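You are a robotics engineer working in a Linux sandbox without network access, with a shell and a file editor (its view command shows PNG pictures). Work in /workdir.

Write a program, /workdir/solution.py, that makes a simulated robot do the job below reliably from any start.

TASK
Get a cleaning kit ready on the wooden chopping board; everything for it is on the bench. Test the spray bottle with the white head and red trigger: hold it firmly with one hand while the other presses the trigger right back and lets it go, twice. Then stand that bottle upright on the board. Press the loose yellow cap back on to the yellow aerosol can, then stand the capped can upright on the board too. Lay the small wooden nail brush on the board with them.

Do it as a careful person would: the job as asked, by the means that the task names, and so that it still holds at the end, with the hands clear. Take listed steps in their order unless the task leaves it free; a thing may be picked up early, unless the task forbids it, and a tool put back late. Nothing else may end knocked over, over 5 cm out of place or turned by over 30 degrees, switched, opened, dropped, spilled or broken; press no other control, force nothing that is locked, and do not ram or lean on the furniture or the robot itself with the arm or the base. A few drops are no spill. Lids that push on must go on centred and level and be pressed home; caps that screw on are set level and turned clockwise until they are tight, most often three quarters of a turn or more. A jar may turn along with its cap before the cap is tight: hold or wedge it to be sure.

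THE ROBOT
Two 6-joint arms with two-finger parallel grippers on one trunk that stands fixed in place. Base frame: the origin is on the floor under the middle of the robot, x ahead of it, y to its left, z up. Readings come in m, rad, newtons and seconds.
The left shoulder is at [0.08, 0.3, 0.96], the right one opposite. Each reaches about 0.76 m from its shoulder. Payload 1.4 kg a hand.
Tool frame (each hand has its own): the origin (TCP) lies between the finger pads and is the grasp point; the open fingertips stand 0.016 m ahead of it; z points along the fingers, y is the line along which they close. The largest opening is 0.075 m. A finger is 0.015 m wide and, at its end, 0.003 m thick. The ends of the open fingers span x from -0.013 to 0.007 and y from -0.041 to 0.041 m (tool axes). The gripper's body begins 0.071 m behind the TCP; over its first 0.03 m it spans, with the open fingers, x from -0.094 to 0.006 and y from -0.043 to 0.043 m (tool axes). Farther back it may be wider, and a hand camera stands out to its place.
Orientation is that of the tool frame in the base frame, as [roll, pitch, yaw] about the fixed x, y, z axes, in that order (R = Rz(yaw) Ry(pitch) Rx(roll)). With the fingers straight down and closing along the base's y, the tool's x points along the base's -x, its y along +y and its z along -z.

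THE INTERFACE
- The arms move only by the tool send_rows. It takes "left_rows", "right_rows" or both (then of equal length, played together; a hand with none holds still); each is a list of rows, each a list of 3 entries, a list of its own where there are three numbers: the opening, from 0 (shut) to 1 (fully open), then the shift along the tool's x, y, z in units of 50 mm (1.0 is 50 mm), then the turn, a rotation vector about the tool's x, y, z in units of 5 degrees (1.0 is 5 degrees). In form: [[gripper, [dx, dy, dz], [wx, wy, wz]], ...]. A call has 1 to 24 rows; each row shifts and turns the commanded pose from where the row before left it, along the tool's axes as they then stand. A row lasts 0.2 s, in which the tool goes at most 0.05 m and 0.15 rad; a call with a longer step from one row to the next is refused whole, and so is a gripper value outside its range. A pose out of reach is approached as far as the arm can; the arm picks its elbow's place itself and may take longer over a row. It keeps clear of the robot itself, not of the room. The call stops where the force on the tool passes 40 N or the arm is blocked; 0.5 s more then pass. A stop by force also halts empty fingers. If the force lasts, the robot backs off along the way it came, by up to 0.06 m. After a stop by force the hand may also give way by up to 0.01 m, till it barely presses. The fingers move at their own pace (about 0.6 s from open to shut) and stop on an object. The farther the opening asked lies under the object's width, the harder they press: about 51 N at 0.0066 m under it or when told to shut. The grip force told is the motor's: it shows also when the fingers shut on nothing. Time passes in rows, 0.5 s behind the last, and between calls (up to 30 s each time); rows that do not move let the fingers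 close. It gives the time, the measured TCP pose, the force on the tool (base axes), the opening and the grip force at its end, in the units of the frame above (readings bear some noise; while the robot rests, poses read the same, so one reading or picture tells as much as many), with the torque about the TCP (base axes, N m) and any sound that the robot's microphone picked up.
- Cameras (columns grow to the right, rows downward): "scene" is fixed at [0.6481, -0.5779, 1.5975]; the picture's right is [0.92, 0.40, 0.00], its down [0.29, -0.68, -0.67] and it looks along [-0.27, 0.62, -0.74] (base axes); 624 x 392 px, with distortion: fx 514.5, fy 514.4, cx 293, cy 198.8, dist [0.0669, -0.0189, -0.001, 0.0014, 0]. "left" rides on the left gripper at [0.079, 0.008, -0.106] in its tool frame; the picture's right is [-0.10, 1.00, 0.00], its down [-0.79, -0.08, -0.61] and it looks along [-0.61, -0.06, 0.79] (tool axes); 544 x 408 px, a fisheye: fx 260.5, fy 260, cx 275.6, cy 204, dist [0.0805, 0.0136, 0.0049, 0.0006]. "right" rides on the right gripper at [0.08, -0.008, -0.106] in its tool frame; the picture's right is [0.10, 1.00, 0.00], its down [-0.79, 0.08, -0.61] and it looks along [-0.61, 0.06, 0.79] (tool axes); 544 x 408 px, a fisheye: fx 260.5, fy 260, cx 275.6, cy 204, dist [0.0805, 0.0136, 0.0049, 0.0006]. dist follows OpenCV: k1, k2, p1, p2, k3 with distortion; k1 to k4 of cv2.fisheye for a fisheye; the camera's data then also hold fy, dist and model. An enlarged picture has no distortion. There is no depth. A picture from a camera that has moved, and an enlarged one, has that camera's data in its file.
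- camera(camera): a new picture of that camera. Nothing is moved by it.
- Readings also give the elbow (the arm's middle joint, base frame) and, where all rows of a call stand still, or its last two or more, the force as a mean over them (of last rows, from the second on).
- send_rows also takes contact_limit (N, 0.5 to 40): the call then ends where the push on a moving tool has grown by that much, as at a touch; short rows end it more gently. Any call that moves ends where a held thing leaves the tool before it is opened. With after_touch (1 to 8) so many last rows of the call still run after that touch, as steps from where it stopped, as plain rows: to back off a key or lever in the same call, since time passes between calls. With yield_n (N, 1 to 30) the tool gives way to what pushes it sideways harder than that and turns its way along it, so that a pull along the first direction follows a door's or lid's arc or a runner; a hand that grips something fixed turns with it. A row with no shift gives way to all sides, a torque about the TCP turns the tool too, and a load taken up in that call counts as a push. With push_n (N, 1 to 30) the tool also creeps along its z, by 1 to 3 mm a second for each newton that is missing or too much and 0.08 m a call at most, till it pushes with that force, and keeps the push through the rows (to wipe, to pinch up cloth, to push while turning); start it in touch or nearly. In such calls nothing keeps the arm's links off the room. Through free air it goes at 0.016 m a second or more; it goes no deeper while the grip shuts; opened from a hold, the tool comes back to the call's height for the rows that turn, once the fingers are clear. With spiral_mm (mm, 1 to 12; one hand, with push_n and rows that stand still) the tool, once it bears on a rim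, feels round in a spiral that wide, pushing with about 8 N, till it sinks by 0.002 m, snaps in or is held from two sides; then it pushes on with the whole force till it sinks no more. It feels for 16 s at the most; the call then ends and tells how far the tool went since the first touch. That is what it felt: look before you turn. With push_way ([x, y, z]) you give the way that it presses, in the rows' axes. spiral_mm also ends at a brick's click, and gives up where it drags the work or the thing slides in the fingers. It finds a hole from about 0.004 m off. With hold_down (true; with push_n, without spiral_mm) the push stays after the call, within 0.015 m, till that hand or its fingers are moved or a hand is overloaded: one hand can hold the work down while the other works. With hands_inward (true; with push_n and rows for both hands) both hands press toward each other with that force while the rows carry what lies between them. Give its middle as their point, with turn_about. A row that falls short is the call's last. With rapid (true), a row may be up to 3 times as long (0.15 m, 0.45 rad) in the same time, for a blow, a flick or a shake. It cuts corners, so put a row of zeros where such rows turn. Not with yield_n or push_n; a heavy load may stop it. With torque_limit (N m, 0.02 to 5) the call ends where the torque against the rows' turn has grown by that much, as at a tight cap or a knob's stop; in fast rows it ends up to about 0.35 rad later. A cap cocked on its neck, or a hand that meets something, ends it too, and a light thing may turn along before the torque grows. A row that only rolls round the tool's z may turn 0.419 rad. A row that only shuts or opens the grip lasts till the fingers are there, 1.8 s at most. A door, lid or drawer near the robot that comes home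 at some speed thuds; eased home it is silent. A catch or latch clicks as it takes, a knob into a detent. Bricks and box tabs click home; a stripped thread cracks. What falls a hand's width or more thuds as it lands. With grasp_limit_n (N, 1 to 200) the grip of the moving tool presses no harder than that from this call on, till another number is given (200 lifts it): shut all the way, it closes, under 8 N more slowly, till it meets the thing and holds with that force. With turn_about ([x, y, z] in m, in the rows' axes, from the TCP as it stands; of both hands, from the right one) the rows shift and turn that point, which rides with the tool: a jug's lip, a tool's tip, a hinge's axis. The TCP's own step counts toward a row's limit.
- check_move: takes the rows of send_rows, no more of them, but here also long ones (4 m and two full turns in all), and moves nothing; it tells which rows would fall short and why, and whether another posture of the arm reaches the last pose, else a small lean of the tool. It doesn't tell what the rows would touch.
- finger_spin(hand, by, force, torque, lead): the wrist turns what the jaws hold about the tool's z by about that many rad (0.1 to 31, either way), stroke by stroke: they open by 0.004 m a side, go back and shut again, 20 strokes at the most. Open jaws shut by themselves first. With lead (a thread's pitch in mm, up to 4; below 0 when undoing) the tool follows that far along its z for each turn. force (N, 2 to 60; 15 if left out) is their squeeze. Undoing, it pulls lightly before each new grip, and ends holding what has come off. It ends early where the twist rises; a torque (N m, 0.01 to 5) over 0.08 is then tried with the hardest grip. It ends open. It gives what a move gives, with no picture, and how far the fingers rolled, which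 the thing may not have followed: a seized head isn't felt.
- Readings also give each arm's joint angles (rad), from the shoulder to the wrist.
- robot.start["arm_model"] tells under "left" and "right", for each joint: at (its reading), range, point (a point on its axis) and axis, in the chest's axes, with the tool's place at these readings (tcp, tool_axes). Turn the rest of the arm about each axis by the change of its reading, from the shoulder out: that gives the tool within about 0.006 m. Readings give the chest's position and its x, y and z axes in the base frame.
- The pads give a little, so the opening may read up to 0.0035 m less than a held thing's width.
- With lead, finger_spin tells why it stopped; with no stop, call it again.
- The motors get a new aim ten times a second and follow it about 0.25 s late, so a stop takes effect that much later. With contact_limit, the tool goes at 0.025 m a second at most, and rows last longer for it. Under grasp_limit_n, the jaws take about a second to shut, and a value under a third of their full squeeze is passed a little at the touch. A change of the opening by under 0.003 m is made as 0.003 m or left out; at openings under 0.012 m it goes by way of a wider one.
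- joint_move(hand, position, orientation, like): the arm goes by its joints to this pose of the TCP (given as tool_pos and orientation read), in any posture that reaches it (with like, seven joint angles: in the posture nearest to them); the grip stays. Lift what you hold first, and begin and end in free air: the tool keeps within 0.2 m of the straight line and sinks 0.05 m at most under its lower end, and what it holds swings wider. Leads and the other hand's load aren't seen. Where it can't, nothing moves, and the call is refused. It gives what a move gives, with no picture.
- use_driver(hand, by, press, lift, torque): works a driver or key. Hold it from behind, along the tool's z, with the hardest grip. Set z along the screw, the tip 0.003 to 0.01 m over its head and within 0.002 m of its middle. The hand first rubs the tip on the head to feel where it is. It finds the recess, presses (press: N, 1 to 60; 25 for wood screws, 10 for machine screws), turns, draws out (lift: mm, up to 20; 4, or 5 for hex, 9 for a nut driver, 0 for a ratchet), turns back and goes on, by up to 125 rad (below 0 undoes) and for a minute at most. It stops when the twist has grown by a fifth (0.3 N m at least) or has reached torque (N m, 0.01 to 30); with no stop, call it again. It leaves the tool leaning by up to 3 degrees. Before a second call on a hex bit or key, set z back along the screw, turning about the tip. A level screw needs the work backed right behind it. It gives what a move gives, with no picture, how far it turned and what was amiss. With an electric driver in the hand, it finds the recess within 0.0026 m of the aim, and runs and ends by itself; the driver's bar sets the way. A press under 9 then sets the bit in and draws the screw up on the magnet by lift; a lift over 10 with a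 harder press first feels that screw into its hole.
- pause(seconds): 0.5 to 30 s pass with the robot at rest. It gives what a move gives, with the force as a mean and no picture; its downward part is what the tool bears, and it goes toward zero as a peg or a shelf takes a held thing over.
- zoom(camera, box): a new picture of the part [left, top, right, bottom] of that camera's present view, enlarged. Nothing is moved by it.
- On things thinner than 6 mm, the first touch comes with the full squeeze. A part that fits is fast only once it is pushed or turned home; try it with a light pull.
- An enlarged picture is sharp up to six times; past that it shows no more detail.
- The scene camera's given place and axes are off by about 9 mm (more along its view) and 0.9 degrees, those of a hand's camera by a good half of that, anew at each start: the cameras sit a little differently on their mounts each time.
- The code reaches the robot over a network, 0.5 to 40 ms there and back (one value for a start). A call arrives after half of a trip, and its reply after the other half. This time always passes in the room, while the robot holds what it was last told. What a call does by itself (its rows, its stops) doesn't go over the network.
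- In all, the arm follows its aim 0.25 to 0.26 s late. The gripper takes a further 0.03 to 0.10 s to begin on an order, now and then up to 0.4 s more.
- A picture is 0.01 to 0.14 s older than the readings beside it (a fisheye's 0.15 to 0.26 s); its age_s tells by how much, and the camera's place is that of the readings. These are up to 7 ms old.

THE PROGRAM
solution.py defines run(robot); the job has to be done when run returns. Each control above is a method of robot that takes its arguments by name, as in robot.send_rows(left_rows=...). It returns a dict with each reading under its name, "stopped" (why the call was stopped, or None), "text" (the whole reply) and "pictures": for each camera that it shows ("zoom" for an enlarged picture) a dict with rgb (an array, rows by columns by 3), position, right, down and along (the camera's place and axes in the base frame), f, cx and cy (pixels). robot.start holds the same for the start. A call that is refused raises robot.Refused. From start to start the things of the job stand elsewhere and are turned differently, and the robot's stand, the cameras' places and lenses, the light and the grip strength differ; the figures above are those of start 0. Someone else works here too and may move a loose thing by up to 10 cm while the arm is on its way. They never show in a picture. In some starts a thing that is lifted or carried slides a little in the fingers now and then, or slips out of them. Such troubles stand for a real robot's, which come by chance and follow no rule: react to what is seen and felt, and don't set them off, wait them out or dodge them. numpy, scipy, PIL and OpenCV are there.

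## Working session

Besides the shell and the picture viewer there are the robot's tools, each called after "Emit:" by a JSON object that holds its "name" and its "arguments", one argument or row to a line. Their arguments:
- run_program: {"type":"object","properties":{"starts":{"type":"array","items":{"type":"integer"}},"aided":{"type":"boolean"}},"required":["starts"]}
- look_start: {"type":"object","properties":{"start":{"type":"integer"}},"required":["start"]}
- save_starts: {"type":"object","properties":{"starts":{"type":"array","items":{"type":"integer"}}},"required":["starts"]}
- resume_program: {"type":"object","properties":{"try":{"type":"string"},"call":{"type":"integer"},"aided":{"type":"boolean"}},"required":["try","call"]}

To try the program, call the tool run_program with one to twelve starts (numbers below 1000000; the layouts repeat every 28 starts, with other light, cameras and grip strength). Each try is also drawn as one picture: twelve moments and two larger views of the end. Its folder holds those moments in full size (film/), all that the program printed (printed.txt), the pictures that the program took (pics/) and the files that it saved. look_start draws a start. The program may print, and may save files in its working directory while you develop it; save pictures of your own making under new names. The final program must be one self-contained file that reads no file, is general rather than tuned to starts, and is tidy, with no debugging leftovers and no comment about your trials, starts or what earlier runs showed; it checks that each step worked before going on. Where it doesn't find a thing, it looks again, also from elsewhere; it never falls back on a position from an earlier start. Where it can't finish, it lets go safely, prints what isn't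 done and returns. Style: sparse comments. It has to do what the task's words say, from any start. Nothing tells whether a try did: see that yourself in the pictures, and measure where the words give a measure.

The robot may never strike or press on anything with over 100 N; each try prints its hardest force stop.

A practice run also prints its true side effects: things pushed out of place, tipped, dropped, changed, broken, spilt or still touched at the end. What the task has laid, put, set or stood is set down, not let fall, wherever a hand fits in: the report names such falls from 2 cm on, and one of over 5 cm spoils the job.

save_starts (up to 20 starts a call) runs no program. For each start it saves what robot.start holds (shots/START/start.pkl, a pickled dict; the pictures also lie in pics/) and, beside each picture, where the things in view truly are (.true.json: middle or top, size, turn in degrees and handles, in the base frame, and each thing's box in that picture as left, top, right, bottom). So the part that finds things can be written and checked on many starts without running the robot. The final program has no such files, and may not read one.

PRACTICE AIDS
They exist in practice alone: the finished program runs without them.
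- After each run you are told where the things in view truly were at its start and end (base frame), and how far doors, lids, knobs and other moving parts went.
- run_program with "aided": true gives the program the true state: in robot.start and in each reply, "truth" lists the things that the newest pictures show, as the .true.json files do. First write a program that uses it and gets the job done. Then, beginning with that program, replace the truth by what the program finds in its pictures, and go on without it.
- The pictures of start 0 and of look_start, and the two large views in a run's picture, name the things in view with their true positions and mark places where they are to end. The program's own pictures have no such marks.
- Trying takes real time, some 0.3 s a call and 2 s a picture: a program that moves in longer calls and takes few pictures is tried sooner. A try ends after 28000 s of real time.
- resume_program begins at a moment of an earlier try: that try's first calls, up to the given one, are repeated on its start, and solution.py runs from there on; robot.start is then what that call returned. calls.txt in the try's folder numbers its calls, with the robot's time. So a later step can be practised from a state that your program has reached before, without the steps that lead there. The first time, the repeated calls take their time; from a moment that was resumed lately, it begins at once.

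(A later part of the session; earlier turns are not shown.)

```bash
cd /workdir && wc -l src/*.py && cat src/f_job.py
```

```text
  479 src/a_core.py
  126 src/b_things.py
  137 src/c_motion.py
   99 src/d_room.py
  252 src/e_eyes.py
  456 src/f_job.py
 1549 total


# ---------------------------------------------------------------- the job

STAND_OFF = .075
PINCH_STAND_OFF = .05
HOVER = .025
BOTTLE_HOLD = Pose([.01, 0, .11], pointing(0, 4))  # over its centre of mass, so that it hangs straight
PINCH = Pose([.0085, .001, .188], pointing(-114, -17, -1))  # one finger before the trigger, one behind the collar
LOOKOUTS = [(.34, .23, .27), (.32, .13, .3), (.39, .36, .27), (.3, .3, .18)]


def facing(arm, hold, spot, skew=0.0):
    """The upright pose on a spot at which a hand with this hold points away from its shoulder."""
    return upright(spot, bearing(spot - arm.base.p) + skew + 90 - bearing(hold.R[:, 1]))


def risk(gap):
    return np.exp(-np.asarray(gap) / .01)


class Job:
    """Each step starts from the room as it is, so it can be taken up again after a setback."""

    def __init__(self, robot):
        self.body = Body(robot)
        self.left, self.right = self.body.arms
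        self.can, self.bottle, self.cap, self.brush, self.board = things = make_things()
        self.room = Room(self.body.arms, list(things))
        self.eyes = Eyes(self.body, self.room)
        self.sprays = self.setbacks = 0

    def steps(self):
        return [("find the things", self.find_things),
                ("test the spray bottle", self.test_bottle),
                ("stand the bottle on the board", lambda: self.put_on_board(self.bottle, self.can, self.brush)),
                ("press the cap on to the can", self.cap_can),
                ("stand the can on the board", lambda: self.put_on_board(self.can, self.brush)),
                ("lay the nail brush on the board", lambda: self.put_on_board(self.brush)),
                ("check the kit with the hands clear", self.check_kit)]

    def persist(self, step, tries=12):
        for self.setbacks in range(tries):
            try:
                if self.setbacks:
                    self.recover()
                return step()
            except Unfinished as setback:
                if self.setbacks == tries - 1:
                    raise
                print(f"Trying again: {setback}.")

    def recover(self):
        for arm in self.body.arms:
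            if arm.near and not arm.held:
                self.let_go(arm)
        self.look_for_missing()

    def give_up(self):
        for arm in self.body.arms:
            with suppress(Unfinished):
                if arm.held:
                    self.put_back(arm)
                elif arm.near:
                    self.let_go(arm)

    # ------------------------------------------------------------ looking

    def find_things(self):
        if not self.body.landmarks:
            self.eyes.survey()
        self.look_for_missing()

    def watch(self, arm, thing, lookout=0):
        """Draws an idle hand back to where its camera sees a thing below the fingers."""
        point = thing.pose(thing.middle) if thing.pose else np.array([.55, 0, self.room.bench])
        ahead, aside, height = LOOKOUTS[lookout]
        aside = aside if lookout else np.clip(arm.side * point[1] + .15, aside, .4)
        for out, lower in product(np.arange(0, .16, .05), np.arange(0, .13, .02)):
            place = np.array([ahead, arm.side * (aside + out), self.room.bench + height - lower])
            down = np.degrees(np.arctan2((place - point)[2], np.hypot(*(place - point)[:2]) + .13))
            tool = Pose(place, pointing(np.clip(bearing(point - place), -65, 65), down + 16))
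            if arm.slack(arm.posture(tool)) > .08 and self.room.clearances(arm, arm.posture(tool)).min() > .005:
                self.go(arm, tool, watchful=False)
                return

    def look_for_missing(self):
        for thing in self.room.things:
            views, idle = [], [arm for arm in self.body.arms if not arm.held]
            for lookout in range(len(LOOKOUTS)):
                if thing.doubt < WELL_SEEN:
                    break
                for arm in idle:
                    with suppress(Unfinished):
                        self.watch(arm, thing, lookout)
                views += self.eyes.observe(thing) if thing.pose else self.eyes.observe()
                if thing.doubt > WELL_SEEN and not self.room.holder(thing):
                    self.eyes.search(thing, views, np.inf if lookout > 1 else .14)
            if thing.doubt == np.inf:
                if self.room.holder(thing):
                    self.put_back(self.room.holder(thing))
                raise Unfinished(f"the {thing.name} can't be found")

    def confirm(self, *things, within=.012, needed=True, arms=None):
        """Looks, and breaks the step off if one of these isn't seen or if anything has moved."""
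        before = [(thing, thing.pose) for thing in self.room.things]
        self.eyes.observe(*things, arms=arms)
        for thing, pose in before:
            distance, angle = (pose @ Pose(thing.middle)).gap(thing.pose @ Pose(thing.middle))
            if distance > within + thing.blur or thing.period and angle > .2 + 10 * thing.blur:
                raise Unfinished(f"the {thing.name} has moved")
            if needed and thing in things and thing.doubt > WELL_SEEN:
                raise Unfinished(f"the {thing.name} isn't seen well")

    # ------------------------------------------------------------ moving about

    def go(self, arm, goal, watchful=True):
        path = self.room.route(arm, goal)
        if path is None:
            raise Unfinished(f"the {arm.name} arm finds no free way")
        gone = np.cumsum(np.linalg.norm(np.diff(chain(arm.base, path)[0][-1], axis=0), axis=1))
        load, speed = ([arm.held], .05) if arm.held else ([], .16)
        legs = int(gone[-1] / (.09 if arm.laden else .16) * watchful) + 1
        stops = [0, *np.searchsorted(gone, gone[-1] * np.arange(1, legs) / legs) + 1, len(path)]
        for first, last in zip(stops, stops[1:]):
            if first:
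                self.confirm(*load, needed=False)
            stopped = self.body.follow({arm: path[first:last + 1]}, speed, rest=1)
            if stopped or arm.pose.gap(arm.forward(path[:last + 1][-1]))[0] > .03:
                self.confirm(*load)
                raise Unfinished(f"the {arm.name} arm didn't get where it was sent")

    def other(self, arm):
        return self.left if arm is self.right else self.right

    # ------------------------------------------------------------ taking and putting

    def holds(self, thing, arm):
        """Poses of the tool on a thing, each with a penalty."""
        place, outward = thing.pose.p, bearing(thing.pose.p - arm.base.p)
        if thing is self.bottle:
            return [(thing.pose @ upright([0, 0, 0], skew) @ BOTTLE_HOLD, abs(skew) / 50) for skew in range(-24, 25, 8)]
        if thing is self.brush:
            return [(thing.pose @ Pose((.027 + higher) * Z, turn(X * np.radians(lean)) @ pointing(end + skew, dip)),
                     abs(skew) / 60 + abs(lean) / 40 + abs(dip - 62) / 200 + 100 * higher)
                    for end, skew, lean, dip, higher in product((0, 180), range(-30, 31, 10), range(-20, 21, 10),
                                                                (85, 72, 62, 54, 47), (0, .008, .016))]
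        if thing is self.cap:
            ways = [(.027, dip) for dip in (56, 50, 64, 45, 41)]
        else:  # high enough for the gripper's body to pass over the can
            ways = [(max(.135, thing.shell[:, 2].max() - .032 / np.sin(np.radians(dip))), dip) for dip in (20, 12, 28)]
        return [(Pose(place + height * Z, pointing(outward + skew, dip)).back(-.003), abs(skew) / 300 + rank / 20)
                for skew in range(-60, 61, 15) for rank, (height, dip) in enumerate(ways)]

    def free_holds(self, thing, destination):
        """Holds that are free to come at, rated also by how well they bring the thing where it goes."""
        choices = []
        for arm in self.body.arms if thing in (self.can, self.brush) else [self.right]:
            for tool, penalty in self.holds(thing, arm):
                path = np.array([arm.posture(tool.back(d)) for d in np.linspace(0, STAND_OFF, 5)])
                slack = min(arm.slack(path).min(), arm.slack(arm.posture(tool.moved(.05 * Z))))
                if slack < .03:
                    continue
                gap = self.room.clearances(arm, path, FULL_OPENING, (thing, self.other(arm)))[1:].min()
                if gap > .002:
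                    hold = thing.pose.inverse() @ tool
                    arrival = facing(arm, hold, destination + HOVER * Z) @ hold
                    penalty += min(risk(arm.slack(arm.posture(arrival)) / 10), 2)
                    penalty += ((arm is self.left) != (thing is self.brush)) + risk(gap) + risk(slack / 10)
                    choices.append((penalty + .1 * self.setbacks * self.room.random.random(), arm, hold))
        return choices

    def best_hold(self, thing, destination):
        choices = self.free_holds(thing, destination)
        if not choices:
            thing.doubt = np.inf
            raise Unfinished(f"no hand can get at the {thing.name}")
        return min(choices, key=lambda choice: choice[0])[1:]

    def take(self, thing, destination):
        body, arm = self.body, self.room.holder(thing)
        if arm and np.linalg.norm(arm.grasp.inverse().p - arm.gripped_at) > thing.leeway:
            self.put_back(arm)
        if self.room.holder(thing):
            return arm
        arm, hold = self.best_hold(thing, destination)
        self.watch(self.other(arm), thing)
        self.go(arm, (thing.pose @ hold).back(STAND_OFF))
        self.confirm(thing, needed=not thing.blur)
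        arm.near, tool = thing, thing.pose @ hold
        body.straight(arm, tool.back(.045), tool)
        body.settle(arm, tool, .003)
        if not thing.blur:
            self.confirm(thing, within=.007, needed=False, arms=[arm])
        body.grip(arm, 0, thing.squeeze)
        if abs(arm.width - thing.width) > .007:
            raise Unfinished(f"the fingers missed the {thing.name}")
        arm.hold(thing)
        body.bear(arm, thing.weight)
        body.straight(arm, tool.moved(HOVER * Z), rest=1)
        self.confirm(thing, within=.007)
        return arm

    def set_down(self, arm, place):
        thing = arm.held
        self.go(arm, arm.bringing(place.moved(HOVER * Z)))
        self.confirm(thing, within=.02, needed=False)
        self.lower(arm, place)
        self.confirm(thing, within=.02)

    def put_back(self, arm):
        """Sets a load down right below if it is level and free there, else where it was taken from."""
        thing, room = arm.held, self.room
        place = upright(room.resting(thing.pose(thing.middle)), thing.pose.yaw)
        foot = room.resting(place(thing.parts[0].rings[0]))
        gaps = room.clearances(arm, self.body.line(arm, arm.pose, arm.bringing(place)), ignore=[self.board])[1:]
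        if np.ptp(foot[:, 2]) or self.eyes.edge.local(foot)[:, 0].min() < 0 or gaps.min() < -.003:
            place = arm.taken_from
            self.go(arm, arm.bringing(place.moved(HOVER * Z)), watchful=False)
        self.lower(arm, place)

    def lower(self, arm, place):
        """Lets go only when the load rests: the hand must not sink any farther as it leans on it."""
        for _ in range(4):
            height = np.clip((arm.held.pose.p - place.p)[2], 0, .012)
            self.body.straight(arm, arm.bringing(place.moved(height * Z)), arm.bringing(place), speed=.03)
            q, level = arm.q, arm.pose.p[2]
            self.body.bear(arm, -1.5)
            sunk = level - arm.pose.p[2]
            if sunk < .008:
                self.let_go(arm)
                return
            self.body.bear(arm, arm.held.weight, q)
            place = place.moved(-sunk * Z)
        raise Unfinished(f"the {arm.held.name} finds nothing to rest on")

    def let_go(self, arm, distance=STAND_OFF):
        """Takes the strain off, opens, and draws the fingers away from the thing they are at."""
        thing, arm.held = arm.near, None
        self.body.bear(arm, 0)
        self.body.grip(arm, thing.opening)
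        self.body.straight(arm, arm.pose.back(distance).moved(.005 * Z))
        if arm.opening < 1:
            self.body.grip(arm, FULL_OPENING)
        arm.near = None
        if not self.room.holder(thing):
            foot = self.can.pose(CAP_SEAT * Z) if thing is self.cap and self.cap_offset() < .02 else None
            thing.pose = upright(self.room.resting(thing.pose(thing.middle)) if foot is None else foot, thing.pose.yaw)
            thing.doubt = np.inf

    def placing_costs(self, thing, arm, hold, options, ignore):
        """For places on the board (x, y and the hand's skew): the thing's poses, their costs, and the room taken."""
        poses = [facing(arm, hold, self.room.resting(self.board.pose([x, y, 0])), skew) for x, y, skew in options]
        postures = np.array([[arm.posture(step) for step in (tool, tool.back(STAND_OFF), tool.moved(HOVER * Z))]
                             for pose in poses for tool in [pose @ hold]])
        cost = risk(np.maximum(arm.slack(postures).min(axis=1) - .05, -.1) / 4)
        cost += risk([2 * self.rim_gap(thing, pose) - .016 - thing.blur for pose in poses])
        centres, radii = arm.balls(postures, thing.opening, loaded=False)
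        centres = np.concatenate([centres.reshape(len(poses), -1, 3), [pose(thing.shell) for pose in poses]], axis=1)
        radii = np.pad(np.tile(radii, 3), (0, len(thing.shell)))
        for standing in self.room.things:
            if standing not in (*ignore, self.board):
                cost += risk((standing.distance(centres) - radii).min(axis=1))
        cost += [4 * pose.gap(thing.pose)[0] ** 2 for pose in poses] + (options[:, 2] / 200) ** 2
        return poses, cost, centres, radii

    def board_place(self, arm, later):
        """A place for the held thing that leaves room for later ones and the hands that bring them."""
        jobs = [(arm.held, arm, arm.grasp.inverse())]
        for thing in later:
            with suppress(Unfinished):
                jobs.append((thing, *self.best_hold(thing, self.board.pose(BOARD_TOP * Z))))
        best = np.zeros((len(jobs), 3))
        for spread, count in ((1, 100), (.4, 50), (.15, 40)):
            options = best[:, None] + spread * self.room.random.uniform(-1, 1, (len(jobs), count, 3)) * [.095, .055, 45]
            options[:, 0] = best
            total, laid = 0, []
            for axis, (thing, hand, hold) in enumerate(jobs):
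                poses, cost, centres, radii = self.placing_costs(thing, hand, hold, options[axis], [arm.held, *later])
                total = np.expand_dims(total, axis) + cost
                for earlier_axis, (earlier, places) in enumerate(laid):
                    gaps = [(earlier.distance(centres, place) - radii).min(axis=1) for place in places]
                    total = total + np.expand_dims(risk(gaps), [i for i in range(axis) if i != earlier_axis])
                laid.append((thing, poses))
            choice = np.unravel_index(total.argmin(), total.shape)
            best = options[range(len(jobs)), choice]
        return laid[0][1][choice[0]]

    def rim_gap(self, thing, pose):
        """How far inside the board's edge the foot of a thing stays."""
        foot = self.board.pose.local(pose(thing.parts[0].rings[0]))
        return (self.board.shell.max(axis=0) - np.abs(foot))[:, :2].min()

    def on_board(self, thing):
        return not self.room.holder(thing) and self.rim_gap(thing, thing.pose) > .005

    def put_on_board(self, thing, *later):
        if not self.on_board(thing):
            arm = self.take(thing, self.board.pose(BOARD_TOP * Z))
            self.watch(self.other(arm), self.board)
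            self.confirm(self.board)
            self.set_down(arm, self.board_place(arm, later))
        if not self.on_board(thing):
            raise Unfinished(f"the {thing.name} stands too near the board's edge")

    # ------------------------------------------------------------ the spray bottle

    def testing_place(self):
        """Where both hands reach the bottle with ease, close above the board."""
        tools = [(self.right, BOTTLE_HOLD), (self.left, PINCH), (self.left, PINCH.back(PINCH_STAND_OFF))]

        def merit(place):
            slack = min(arm.slack(arm.posture(place @ tool)) for arm, tool in tools)
            return min(slack, .18 + .03 * self.setbacks) + min(self.rim_gap(self.bottle, place), .03) / 2

        return max((upright([x, y, self.room.bench + BOARD_TOP + .03], yaw) for x, y, yaw in
                    product(np.arange(.46, .69, .025), np.arange(-.1, .19, .025), range(40, 81, 10))), key=merit)

    def make_way(self, thing):
        """Stands the can or its cap aside, out of the bottle's way and within easy reach for capping."""
        arm = self.right
        tools = [place @ BOTTLE_HOLD for place in
                 (self.bottle.pose, self.testing_place(), facing(arm, BOTTLE_HOLD, self.board.pose.p))]
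        stops = [arm.posture(tool) for tool in (tools[0].back(.1), *tools)]
        swept = [between(a, b, .1) for a, b in zip(stops, stops[1:])]
        if thing is self.can:
            swept.append(arm.posture(min(self.holds(self.cap, arm), key=lambda hold: hold[1])[0]))
        centres, radii = arm.balls(np.vstack(swept), FULL_OPENING, loaded=False)
        others, berth = [other for other in self.room.things if other is not thing], .01 if thing is self.can else .04

        def cost(spot):
            place, reach = upright(spot), np.hypot(*(spot - arm.base.p)[:2])
            gaps = [(thing.distance(centres, place) - radii).min(), .49 - reach, reach - .33]
            gaps += [other.distance(place(thing.shell)).min() - berth for other in others]
            return risk(gaps).sum() + np.linalg.norm(spot - thing.pose.p)

        if self.room.holder(thing) or cost(thing.pose.p) > .3:
            spots, clutter = self.eyes.bare_spots()
            spot = spots[np.argmin([cost(spot) for spot in spots] + clutter)]
            arm = self.take(thing, spot)
            self.set_down(arm, facing(arm, arm.grasp.inverse(), spot))

    def test_bottle(self):
        body, bottle, presser, place = self.body, self.bottle, self.left, self.testing_place()
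        if self.right.held not in (bottle, self.cap):
            self.make_way(self.can)
        if self.right.held is self.cap or not (self.right.held or self.free_holds(bottle, place.p)):
            self.make_way(self.cap)
        holder = self.take(bottle, place.p)
        self.go(holder, holder.bringing(place))
        self.confirm(bottle)
        self.go(presser, (bottle.pose @ PINCH).back(PINCH_STAND_OFF))
        self.confirm(bottle, arms=[presser])
        presser.near, tool = bottle, bottle.pose @ PINCH
        body.straight(presser, tool.back(.03))
        body.settle(presser, tool.back(.03), .002)
        body.straight(presser, tool, speed=.03)
        body.settle(presser, tool, .003)
        while self.sprays < 2:
            body.heard = ""
            body.grip(presser, 0)
            if not (.047 < presser.width < .055 and "click" in body.heard):
                raise Unfinished("the trigger didn't go right back")
            body.grip(presser, FULL_OPENING)
            self.sprays += 1
        self.let_go(presser, PINCH_STAND_OFF)

    # ------------------------------------------------------------ the cap

    def cap_offset(self):
        return np.linalg.norm(self.cap.pose.p - self.can.pose(CAP_SEAT * Z))

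    def cap_centred(self, tolerance):
        aside = np.hypot(*self.can.pose.local(self.cap.pose.p)[:2])
        return self.cap.doubt < WELL_SEEN and aside < tolerance and self.cap_offset() < .005 and self.cap.pose.tilt < 3

    def cap_can(self):
        if self.setbacks % 2 or self.room.holder(self.cap) or not self.cap_centred(.002):
            self.seat_cap()
        if "snap" not in self.body.heard:
            self.press_home(self.right)
        if "snap" not in self.body.heard:
            raise Unfinished("the cap didn't snap on")
        self.room.things.remove(self.cap)
        self.can.build(CAPPED_CAN)

    def seat_cap(self):
        body, can, cap = self.body, self.can, self.cap
        arm = self.take(cap, can.pose(.235 * Z))

        def over_can(height):
            return arm.bringing(facing(arm, arm.grasp.inverse(), can.pose(height * Z)))

        self.watch(self.other(arm), can)
        self.go(arm, over_can(.252))
        self.confirm(can, cap, within=.008)
        try:
            body.straight(arm, over_can(.236), speed=.02)
            body.straight(arm, over_can(.22), speed=.02)
            self.confirm(can, cap, within=.008)
            for tolerance in np.linspace(.001, .002, 6):
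                body.straight(arm, over_can(.22), over_can(CAP_SEAT + .001), speed=.02)
                if self.cap_centred(tolerance):
                    self.confirm(can, cap, within=.008)
                    if self.cap_centred(tolerance + .0005):
                        self.let_go(arm)
                        self.eyes.observe(can, cap)
                        return
            raise Unfinished("the cap won't centre on the can")
        finally:
            if arm.held:
                body.straight(arm, arm.pose.moved((.252 - can.pose.local(cap.pose.p)[2]) * Z), speed=.03)

    def press_home(self, arm):
        if not self.cap_centred(.0025):
            raise Unfinished("the cap doesn't sit true on the can")
        body, top = self.body, self.cap.pose(.04 * Z)
        for dip in range(70, 20, -3):
            tool = Pose(top, pointing(bearing(top - arm.base.p), dip)) @ Pose(-FINGERTIP)
            if arm.slack(arm.posture(tool.moved(.02 * Z))) > .15:
                break
        body.grip(arm, 0)
        self.go(arm, tool.moved(.02 * Z))
        body.straight(arm, tool.moved(.006 * Z), speed=.03)
        body.settle(arm, tool.moved(.006 * Z), .003)
        body.straight(arm, tool.moved(-.004 * Z), speed=.02)
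        body.bear(arm, -2)
        touch, q = arm.pose.p, arm.q
        for force in range(5, min(30 + self.setbacks, 36), 3):
            stopped = body.bear(arm, -force, q, rows=2)
            if stopped or "snap" in body.heard or np.hypot(*(arm.pose.p - touch)[:2]) > .008:
                break
        body.bear(arm, 0, q, rows=6)
        body.straight(arm, tool.moved(.02 * Z))
        body.grip(arm, FULL_OPENING)

    def check_kit(self):
        kit = self.bottle, self.can, self.brush
        for thing in kit:
            self.put_on_board(thing)
        for arm in self.body.arms:
            self.watch(arm, self.board)
        self.confirm(self.board)


def run(robot):
    job = Job(robot)
    steps = job.steps()
    for done, (_, step) in enumerate(steps):
        try:
            job.persist(step)
        except (Unfinished, robot.Refused) as reason:
            job.give_up()
            print(f"Stopped because {reason}. Not done: {'; '.join(name for name, _ in steps[done:])}.")
            return
    print("The cleaning kit is ready on the board.")
```

```bash
cd /workdir && cat src/a_core.py
```

```text
"""Gets the cleaning kit ready: tests the spray bottle, caps the can, and puts both and the brush on the board."""
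from contextlib import suppress
from copy import copy
from itertools import product

import cv2
import numpy as np
from scipy.linalg import block_diag, eigvalsh
from scipy.ndimage import gaussian_filter, maximum_filter
from scipy.sparse import coo_matrix
from scipy.sparse.csgraph import connected_components, dijkstra
from scipy.spatial.distance import cdist
from scipy.spatial.transform import Rotation

X, Y, Z = np.eye(3)


# ---------------------------------------------------------------- geometry

def unit(v):
    return v / (np.linalg.norm(v, axis=-1, keepdims=True) + 1e-12)


def turn(vector):
    return Rotation.from_rotvec(vector).as_matrix()


def turn_vector(matrix):
    return Rotation.from_matrix(matrix).as_rotvec()


def cross_matrix(v):
    return np.cross(np.eye(3), v[..., None, :])


def bearing(v):
    return np.degrees(np.arctan2(v[1], v[0]))


def wrap(degrees, period=360):
    return (degrees + period / 2) % period - period / 2


class Pose:
    def __init__(self, p=(0, 0, 0), R=np.eye(3)):
        self.p, self.R = np.array(p, float), np.array(R, float)

    def __matmul__(self, other):
        return Pose(self(other.p), self.R @ other.R)

    def __call__(self, points):
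        return np.asarray(points) @ self.R.T + self.p

    def inverse(self):
        return Pose(-self.R.T @ self.p, self.R.T)

    def local(self, points):
        return (np.asarray(points) - self.p) @ self.R

    def moved(self, shift, rotation=(0, 0, 0)):
        return Pose(self.p + shift, turn(rotation) @ self.R)

    def back(self, distance):
        return self.moved(-distance * self.R[:, 2])

    def toward(self, other, part):
        return self.moved(part * (other.p - self.p), part * turn_vector(other.R @ self.R.T))

    def gap(self, other):
        return np.linalg.norm(other.p - self.p), np.linalg.norm(turn_vector(other.R @ self.R.T))

    @property
    def yaw(self):
        return bearing(self.R[:, 0])

    @property
    def tilt(self):
        return np.degrees(np.arccos(np.clip(self.R[2, 2], -1, 1)))


def upright(p, yaw=0.0):
    return Pose(p, turn(Z * np.radians(yaw)))


def pointing(heading, dip, roll=0.0):
    """Tool axes for fingers that point along a heading and dip below the level (degrees)."""
    return turn(Z * np.radians(heading)) @ turn(Y * np.radians(90 + dip)) @ turn(Z * np.radians(roll))


# ---------------------------------------------------------------- arms

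LINKS = np.array([[.02, 0, 0], [0, 0, .264], [-.06, 0, .245], [0, 0, .074], [0, 0, 0], [.0445, 0, .166]])
AXES = np.array([Z, Y, Y, Y, -X, Z])
LOWEST = np.array([-2.5, -1.53, .53, -1.53, -1.53, -2.05])
HIGHEST = np.array([2.5, 2.05, 3.0, 1.53, 1.53, 2.05])
STIFFNESS = np.array([80, 80, 80, 10, 10, 10.])
FRICTION = np.array([.004, .010, .011, .008, .006, .006])  # how far a moving joint trails its aim
FULL_OPENING = .075
FINGERTIP = np.array([.005, 0, .016])


def balls(*rows):
    """Rows of balls from a first to a last one (x, y, z and radius in mm), with their number."""
    return np.vstack([np.linspace(first, last, count) for first, last, count in rows]) / 1000


LINK_BALLS = [(1, balls(((0, 0, 50, 42), (0, 0, 264, 48), 5))),
              (2, balls(((-50, 0, 30, 42), (-60, 0, 245, 36), 6))),
              (3, balls(((-35, 0, 35, 34), (-60, 0, 74, 40), 2))),
              (6, balls(((-44, 0, -168, 34), (-44, 0, -110, 33), 3))),
              (6, balls(*[((x, -36, -82, 13), (x, 36, -82, 13), 4) for x in (-6, -45, -84)])),
              (6, balls(((0, 0, -122, 9), (64, 0, -124, 11), 5)))]
FINGER_BALLS = balls(((4, 2, 13, 3), (-3, 14, -62, 12), 7), ((-3, 2, 13, 3), (-50, 8, -44, 8), 6),
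                     ((-30, 14, -60, 12), (-88, 14, -64, 12), 4))


def chain(base, q):
    """Places and axes of the links, for any array of postures."""
    q = np.asarray(q)
    p, R, places, frames = base.p + np.zeros(q.shape[:-1] + (3,)), base.R, [], []
    for j, (K, link) in enumerate(zip(cross_matrix(AXES), LINKS)):
        angle = q[..., j, None, None]
        R = R @ (np.eye(3) + np.sin(angle) * K + (1 - np.cos(angle)) * (K @ K))
        places.append(p)
        frames.append(R)
        p = p + R @ link
    return places + [p], frames + [R]


def tool_pose(base, q):
    places, frames = chain(base, q)
    return Pose(places[-1], frames[-1])


def posture(base, tool):
    """Joint angles for a tool pose; out of reach, the elbow comes out straight."""
    tool = base.inverse() @ tool
    wrist = tool(-LINKS[5])
    swing = np.arctan2(wrist[1], wrist[0])
    c, s = np.cos(swing), np.sin(swing)
    x, _, z = tool.R.T @ [[c, -s, 0], [s, c, 0], [0, 0, 1]]
    dip = np.arctan2(-z[2], z[0])
    x0 = np.array([-np.sin(dip), 0, -np.cos(dip)])
    out = np.hypot(*wrist[:2]) - LINKS[0, 0] - LINKS[3, 2] * np.cos(dip)
    up = wrist[2] + LINKS[3, 2] * np.sin(dip)
    upper, fore = np.linalg.norm(LINKS[1:3], axis=1)
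    bend = np.arccos(np.clip((out ** 2 + up ** 2 - upper ** 2 - fore ** 2) / (2 * upper * fore), -1, 1))
    shoulder = np.arctan2(out, up) - np.arctan2(fore * np.sin(bend), upper + fore * np.cos(bend))
    elbow = bend - np.arctan2(LINKS[2, 0], LINKS[2, 2])
    return np.array([swing, shoulder, elbow, dip + np.pi / 2 - shoulder - elbow,
                     np.arcsin(np.clip(z[1], -1, 1)), np.arctan2(np.cross(x0, x) @ z, x0 @ x)])


def jacobian(base, q, point):
    places, frames = chain(base, q)
    axes = np.array([R @ axis for R, axis in zip(frames, AXES)])
    return np.c_[np.cross(axes, point - np.array(places[:6])), axes].T


class Arm:
    """One arm: its errors as far as they are known, its last readings, and what it holds."""

    # joint zeros, the camera's mount (shift, turn), the whole arm about its first tool position (shift, turn)
    ERROR_SPREAD = [.005] * 3 + [.045] * 3 + [.004, .004, .008] + [.006] * 3 + [.003] * 3 + [.006] * 3

    def __init__(self, name, start):
        self.name, self.side = name, 1 if name == "left" else -1
        shoulder = np.array(start["arm_model"][name]["point"][0]) * [1, 1, 0]
        self.given_base = Pose(shoulder + np.round(start["chest position"], 2))
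        self.read(start)
        self.command, self.opening = self.reading, 1.0
        self.anchor = self.reading.p
        self.anchor_by_joint = jacobian(self.given_base, posture(self.given_base, self.reading), self.anchor)[:3]
        self.play = np.zeros(6)
        self.set_errors(np.zeros(len(self.ERROR_SPREAD)))
        self.given_mount, self.pictures = Pose(), 0
        self.note_mount(View(start["pictures"][name]).given)
        self.cast = np.zeros(3, np.float32)
        self.near = self.held = self.grasp = self.gripped_at = self.gripped_width = self.taken_from = None
        self.load = 0.0

    def set_errors(self, errors):
        self.offsets, (mount_shift, mount_turn, shift, tilt) = errors[:6], errors[6:].reshape(4, 3)
        self.mount_error = Pose(mount_shift, turn(mount_turn))
        anchor = self.anchor + shift - self.anchor_by_joint @ self.offsets
        self.base = Pose(anchor, turn(tilt)) @ Pose(-self.anchor) @ self.given_base

    def read(self, reply):
        angles = reply[f"{self.name}_orientation"]
        self.reading = Pose(reply[f"{self.name}_tool_pos"], Rotation.from_euler("xyz", angles).as_matrix())
        self.width = reply[f"{self.name}_gripper_width"]

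    def hold(self, thing):
        """Shutting, the fingers centre a thing and turn its flat sides to their own."""
        grasp = self.pose.inverse() @ thing.pose
        if thing.period:
            grasp = Pose(R=turn(np.cross(grasp.R[:, 1], Y) * np.sign(grasp.R[1, 1]))) @ grasp
        self.grasp = grasp.moved(-Y * grasp(grasp.inverse().p * Z))
        self.held, self.taken_from = thing, thing.pose
        self.gripped_at, self.gripped_width = self.grasp.inverse().p, self.width

    def bringing(self, place):
        return place @ self.grasp.inverse()

    def check_hold(self):
        thing = self.held
        if thing:
            thing.pose = self.pose @ self.grasp
            if self.width < self.gripped_width - .004 - thing.blur:
                self.held, self.load, thing.blur = None, 0.0, thing.tumble
                raise Unfinished(f"the {thing.name} slipped out of the fingers")

    def note_mount(self, camera):
        self.pictures += 1
        self.given_mount = self.given_mount.toward(self.reading.inverse() @ camera, 1 / self.pictures)

    def forward(self, q):
        return tool_pose(self.base, q)

    def posture(self, pose):
        return posture(self.base, pose)

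    def slack(self, q):
        """How far the nearest joint stays from its end; below zero the posture is out of reach."""
        return np.minimum(q - self.offsets - LOWEST, HIGHEST + self.offsets - q).min(axis=-1)

    def aim_for(self, q):
        return tool_pose(self.given_base, np.clip(q - self.offsets - self.play, LOWEST, HIGHEST))

    @property
    def aimed(self):
        return posture(self.given_base, self.command) + self.offsets + self.play

    @property
    def q(self):
        return posture(self.given_base, self.reading) + self.offsets + self.play

    @property
    def pose(self):
        return self.forward(self.q)

    @property
    def mount(self):
        return self.given_mount @ self.mount_error

    def solids(self, q, width, loaded=False):
        """The arm as groups of balls: their centres and their radii."""
        places, frames = chain(self.base, q)
        groups = LINK_BALLS + [(6, (FINGER_BALLS + [0, width / 2, 0, 0]) * [1, side, 1, 1]) for side in (1, -1)]
        groups.append((6, np.array([[*self.mount(-.014 * Z), .022]])))
        if loaded and self.held:
            groups.append((6, np.pad(self.grasp(self.held.shell), ((0, 0), (0, 1)))))
        return [(places[link][..., None, :] + group[:, :3] @ frames[link].mT, group[:, 3]) for link, group in groups]

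    def balls(self, q, width=None, loaded=True):
        centres, radii = zip(*self.solids(q, self.width if width is None else width, loaded))
        return np.concatenate(centres, axis=-2), np.concatenate(radii)

    def give(self, q):
        """How far the soft joints must be aimed past q for each newton of load."""
        point = self.grasp(self.held.middle) if self.held else FINGERTIP
        return jacobian(self.base, q, self.forward(q)(point))[2] / STIFFNESS

    def lean(self, q):
        return self.load * self.give(q)

    @property
    def lead(self):
        return self.aimed - self.q - self.lean(self.q)

    @property
    def laden(self):
        return self.load > 1

    @property
    def rise(self):
        """The soft arm springs up when its load comes to rest on something."""
        return (self.pose.p - self.forward(self.q + self.lead).p)[2]

    def reckon(self, wanted):
        """Rows only shift the command, and its sum drifts; how a move has missed its end tells which way."""
        miss = self.pose.gap(self.forward(wanted))[0]
        self.command = self.aim_for(self.aimed + (self.q - wanted) * .6 / max(1, miss / .01))


# ---------------------------------------------------------------- cameras

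class View:
    """A picture, with the lens and the best known pose of its camera."""

    doubt = .004

    def __init__(self, picture, arm=None):
        self.rgb, self.arm = np.ascontiguousarray(picture["rgb"]), arm
        axes = np.array([picture["right"], picture["down"], picture["along"]]).T
        self.given = self.pose = Pose(picture["position"], Rotation.from_matrix(axes).as_matrix())
        self.f = np.array([picture["f"], picture.get("fy", picture["f"])])
        self.centre = np.array([picture["cx"], picture["cy"]])
        self.fisheye = picture.get("model") == "fisheye"
        self.dist = np.array(picture.get("dist", np.zeros(5)), float)
        self.size = np.array(self.rgb.shape[1::-1])
        self.play = np.zeros(6)

    def update(self):
        """Places a hand's camera by the arm's errors; gives how its pose changes with them."""
        arm = self.arm
        q = posture(arm.given_base, self.given @ arm.given_mount.inverse()) + arm.offsets + self.play
        self.pose = arm.forward(q) @ arm.mount
        by_play = jacobian(arm.base, q, self.pose.p)
        by_error = np.c_[by_play, block_diag(self.pose.R, self.pose.R), np.eye(6)]
        by_error[:3, :6] -= arm.anchor_by_joint
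        by_error[:3, -3:] = cross_matrix(arm.anchor - self.pose.p)
        return by_play, by_error

    def pinned(self, shift):
        view = copy(self)
        view.pose, view.doubt = self.pose.moved(-shift), 0.0
        return view

    def project(self, points):
        x, y, z = np.moveaxis(self.pose.local(points), -1, 0)
        k = self.dist
        if self.fisheye:
            r = np.hypot(x, y) + 1e-12
            angle = np.minimum(np.arctan2(r, z), 1.7)
            scale = angle * np.polyval([*k[::-1], 1], angle ** 2) / r
            u, v = x * scale, y * scale
        else:
            x, y = x / np.maximum(z, .005), y / np.maximum(z, .005)
            r2 = np.minimum(x * x + y * y, 1)
            scale = 1 + r2 * (k[0] + r2 * (k[1] + r2 * k[4]))
            u = x * scale + 2 * k[2] * x * y + k[3] * (r2 + 2 * x * x)
            v = y * scale + 2 * k[3] * x * y + k[2] * (r2 + 2 * y * y)
        return np.stack([u, v], axis=-1) * self.f + self.centre

    def rays(self, pixels):
        """Lines of sight in the camera's own axes."""
        undistort = cv2.fisheye.undistortPoints if self.fisheye else cv2.undistortPoints
        flat = undistort(((pixels - self.centre) / self.f)[:, None], np.eye(3), self.dist)[:, 0]
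        return unit(np.c_[flat, np.ones(len(flat))])

    def find_features(self):
        grey = cv2.cvtColor(self.rgb, cv2.COLOR_RGB2GRAY)
        gripper = cv2.morphologyEx(np.uint8(self.rgb.max(axis=2) < 70), cv2.MORPH_OPEN, np.ones((5, 5)))
        gripper[:int(.4 * len(gripper))] = 0
        keys, marks = cv2.SIFT_create(1300, contrastThreshold=.012).detectAndCompute(
            grey, 1 - cv2.dilate(gripper, np.ones((13, 13))))
        if len(keys) < 2:
            keys, marks = [cv2.KeyPoint(*self.centre, 1)] * 2, np.ones((2, 128), np.float32)
        self.pixels = np.array([key.pt for key in keys]) - .25
        self.marks = np.sqrt(marks / marks.sum(axis=1, keepdims=True))
        self.sights = self.rays(self.pixels)


def best_pairs(likeness):
    j = likeness.argmax(axis=1)
    i = np.arange(len(j))
    second, first = np.partition(likeness, -2, axis=1)[:, -2:].T
    keep = (likeness.argmax(axis=0)[j] == i) & (1 - first < .64 * (1 - second)) & (first > .85)
    return i[keep], j[keep]


def match(a, b):
    likeness = a.marks @ b.marks.T
    planes = unit(np.cross(a.sights @ a.pose.R.T, b.pose.p - a.pose.p))
    likeness[np.abs(np.float32(planes) @ np.float32(b.pose.R @ b.sights.T)) > .25] = 0
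    i, j = best_pairs(likeness)
    keep = np.linalg.norm(a.pixels[i] - b.pixels[j], axis=1) > 2
    i, j = i[keep], j[keep]
    if len(i) >= 15:
        _, keep = cv2.findEssentialMat(a.sights[i, :2] / a.sights[i, 2:], b.sights[j, :2] / b.sights[j, 2:],
                                       np.eye(3), cv2.USAC_ACCURATE, .999, .005)
        if keep is not None and keep.sum() >= 15:
            return i[keep[:, 0] > 0], j[keep[:, 0] > 0]
    return i[:0], j[:0]


def sight_errors(points, places, axes, sights, f):
    """Misses in pixels, and how they change with the points and with the cameras' poses."""
    across = unit(np.cross(sights, Y))
    basis = f * np.stack([across, np.cross(sights, across)], axis=1) @ np.swapaxes(axes, -1, -2)
    depth = np.linalg.norm(points - places, axis=1)
    way = unit(points - places)
    miss = basis @ way[..., None]
    by_point = (basis - miss * way[:, None]) / depth[:, None, None]
    return miss, by_point, np.concatenate([-by_point, basis @ cross_matrix(way)], axis=2), depth


def sum_by(index, values, shape):
    total = np.zeros(shape + values.shape[1:])
    np.add.at(total, index, values)
    return total


class Landmarks:
    """Points of the room seen by both hands. Adjusting them calibrates the joints and the cameras' mounts."""

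    PLAY_SPREAD = np.full(6, .003)

    def __init__(self, views, arms):
        for view in views:
            view.find_features()
        first = np.cumsum([0] + [len(view.pixels) for view in views])
        links = np.hstack([np.array(match(views[a], views[b])) + first[[a, b], None]
                           for a in range(len(views)) for b in range(a)])
        labels = connected_components(coo_matrix((np.ones(links.shape[1]), links), (first[-1],) * 2), False)[1]
        used = np.bincount(labels)[labels] > 1
        if used.sum() < 300:
            raise Unfinished("too few landmarks to calibrate the arms by")
        seer = np.repeat(np.arange(len(views)), np.diff(first))[used]
        point = np.unique(labels[used], return_inverse=True)[1]
        points, miss, spread = self.adjust(views, arms, seer, point, np.vstack([v.sights for v in views])[used])
        sure = (np.bincount(point, miss < 1) >= 3) & (spread < .03)
        kept = sure[point] & (miss < 1)
        self.points, self.marks = points[point[kept]], np.vstack([v.marks for v in views])[used][kept]
        self.cloud = points[sure & (spread < .005)]

    def adjust(self, views, arms, seer, point, sights):
        n, m, k = point.max() + 1, len(views), len(Arm.ERROR_SPREAD)
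        spread = np.r_[Arm.ERROR_SPREAD * 2, np.tile(self.PLAY_SPREAD, m)]
        errors, points = np.zeros(len(spread)), None
        for step in range(28):
            by_error = np.zeros((m, 6, len(errors)))
            for i, view in enumerate(views):
                of_arm, own = k * arms.index(view.arm) + np.arange(k), 2 * k + 6 * i + np.arange(6)
                view.arm.set_errors(errors[of_arm])
                view.play = errors[own]
                by_error[i][:, own], by_error[i][:, of_arm] = view.update()
            by_error = by_error.reshape(6 * m, -1)
            places, axes = np.array([v.pose.p for v in views])[seer], np.array([v.pose.R for v in views])[seer]
            if points is None:
                way = axes @ sights[..., None]
                off_line = np.eye(3) - .997 * way @ way.mT
                points = np.linalg.solve(sum_by(point, off_line, (n,)),
                                         sum_by(point, off_line @ (places[..., None] + .7 * way), (n,)))[..., 0]
            miss, by_point, by_pose, depth = sight_errors(points[point], places, axes, sights, views[0].f[0])
            scale = max(.7, 25 * .75 ** step)
            weight = 3 / (scale ** 2 + miss.mT @ miss)
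            damping = 2 * np.eye(3) / depth[:, None, None] ** 2
            point_cov = np.linalg.inv(sum_by(point, weight * by_point.mT @ by_point + damping, (n,)))
            point_slope = sum_by(point, weight * by_point.mT @ miss, (n,))
            coupling = sum_by((point, seer), weight * by_pose.mT @ by_point, (n, m)).reshape(n, 6 * m, 3)
            gain = coupling @ point_cov
            curve = block_diag(*sum_by(seer, weight * by_pose.mT @ by_pose, (m,)))
            curve -= np.tensordot(gain, coupling, ([0, 2], [0, 2]))
            slope = sum_by(seer, weight * by_pose.mT @ miss, (m,)).ravel() - (gain @ point_slope).sum(axis=0)[:, 0]
            change = -np.linalg.solve(by_error.T @ curve @ by_error + np.diag(spread ** -2),
                                      by_error.T @ slope + errors / spread ** 2)
            shift = -(point_cov @ (point_slope + coupling.mT @ (by_error @ change)[:, None]))[..., 0]
            errors = errors + change
            points += shift / np.maximum(1, np.linalg.norm(shift, axis=1, keepdims=True) / .2)
        return points, np.linalg.norm(miss[..., 0], axis=1), np.sqrt(np.trace(point_cov, axis1=1, axis2=2))

    def locate(self, view):
        """Corrects a new view for the joints' play."""
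        view.update()
        view.find_features()
        expected = unit(view.pose.local(self.points))
        ahead = np.flatnonzero(expected[:, 2] > .4)
        if len(ahead) < 20:
            return
        likeness = view.marks @ self.marks[ahead].T
        likeness[np.float32(view.sights) @ np.float32(expected[ahead].T) < np.cos(.03)] = 0
        i = np.flatnonzero(likeness.max(axis=1) > .9)
        points = self.points[ahead[likeness[i].argmax(axis=1)]]
        if len(i) < 15:
            return
        for scale in (4, 2, 1, 1, .8, .8):
            by_play, _ = view.update()
            miss, _, by_pose, _ = sight_errors(points, view.pose.p, view.pose.R, view.sights[i], view.f[0])
            J, weight = by_pose @ by_play, 1 / (scale ** 2 + miss.mT @ miss)
            view.play = view.play - np.linalg.solve(
                (weight * J.mT @ J).sum(axis=0) + np.diag(self.PLAY_SPREAD ** -2),
                (weight * J.mT @ miss).sum(axis=0)[:, 0] + view.play / self.PLAY_SPREAD ** 2)
        view.update()


class Unfinished(Exception):
    """A step can't be done."""
```

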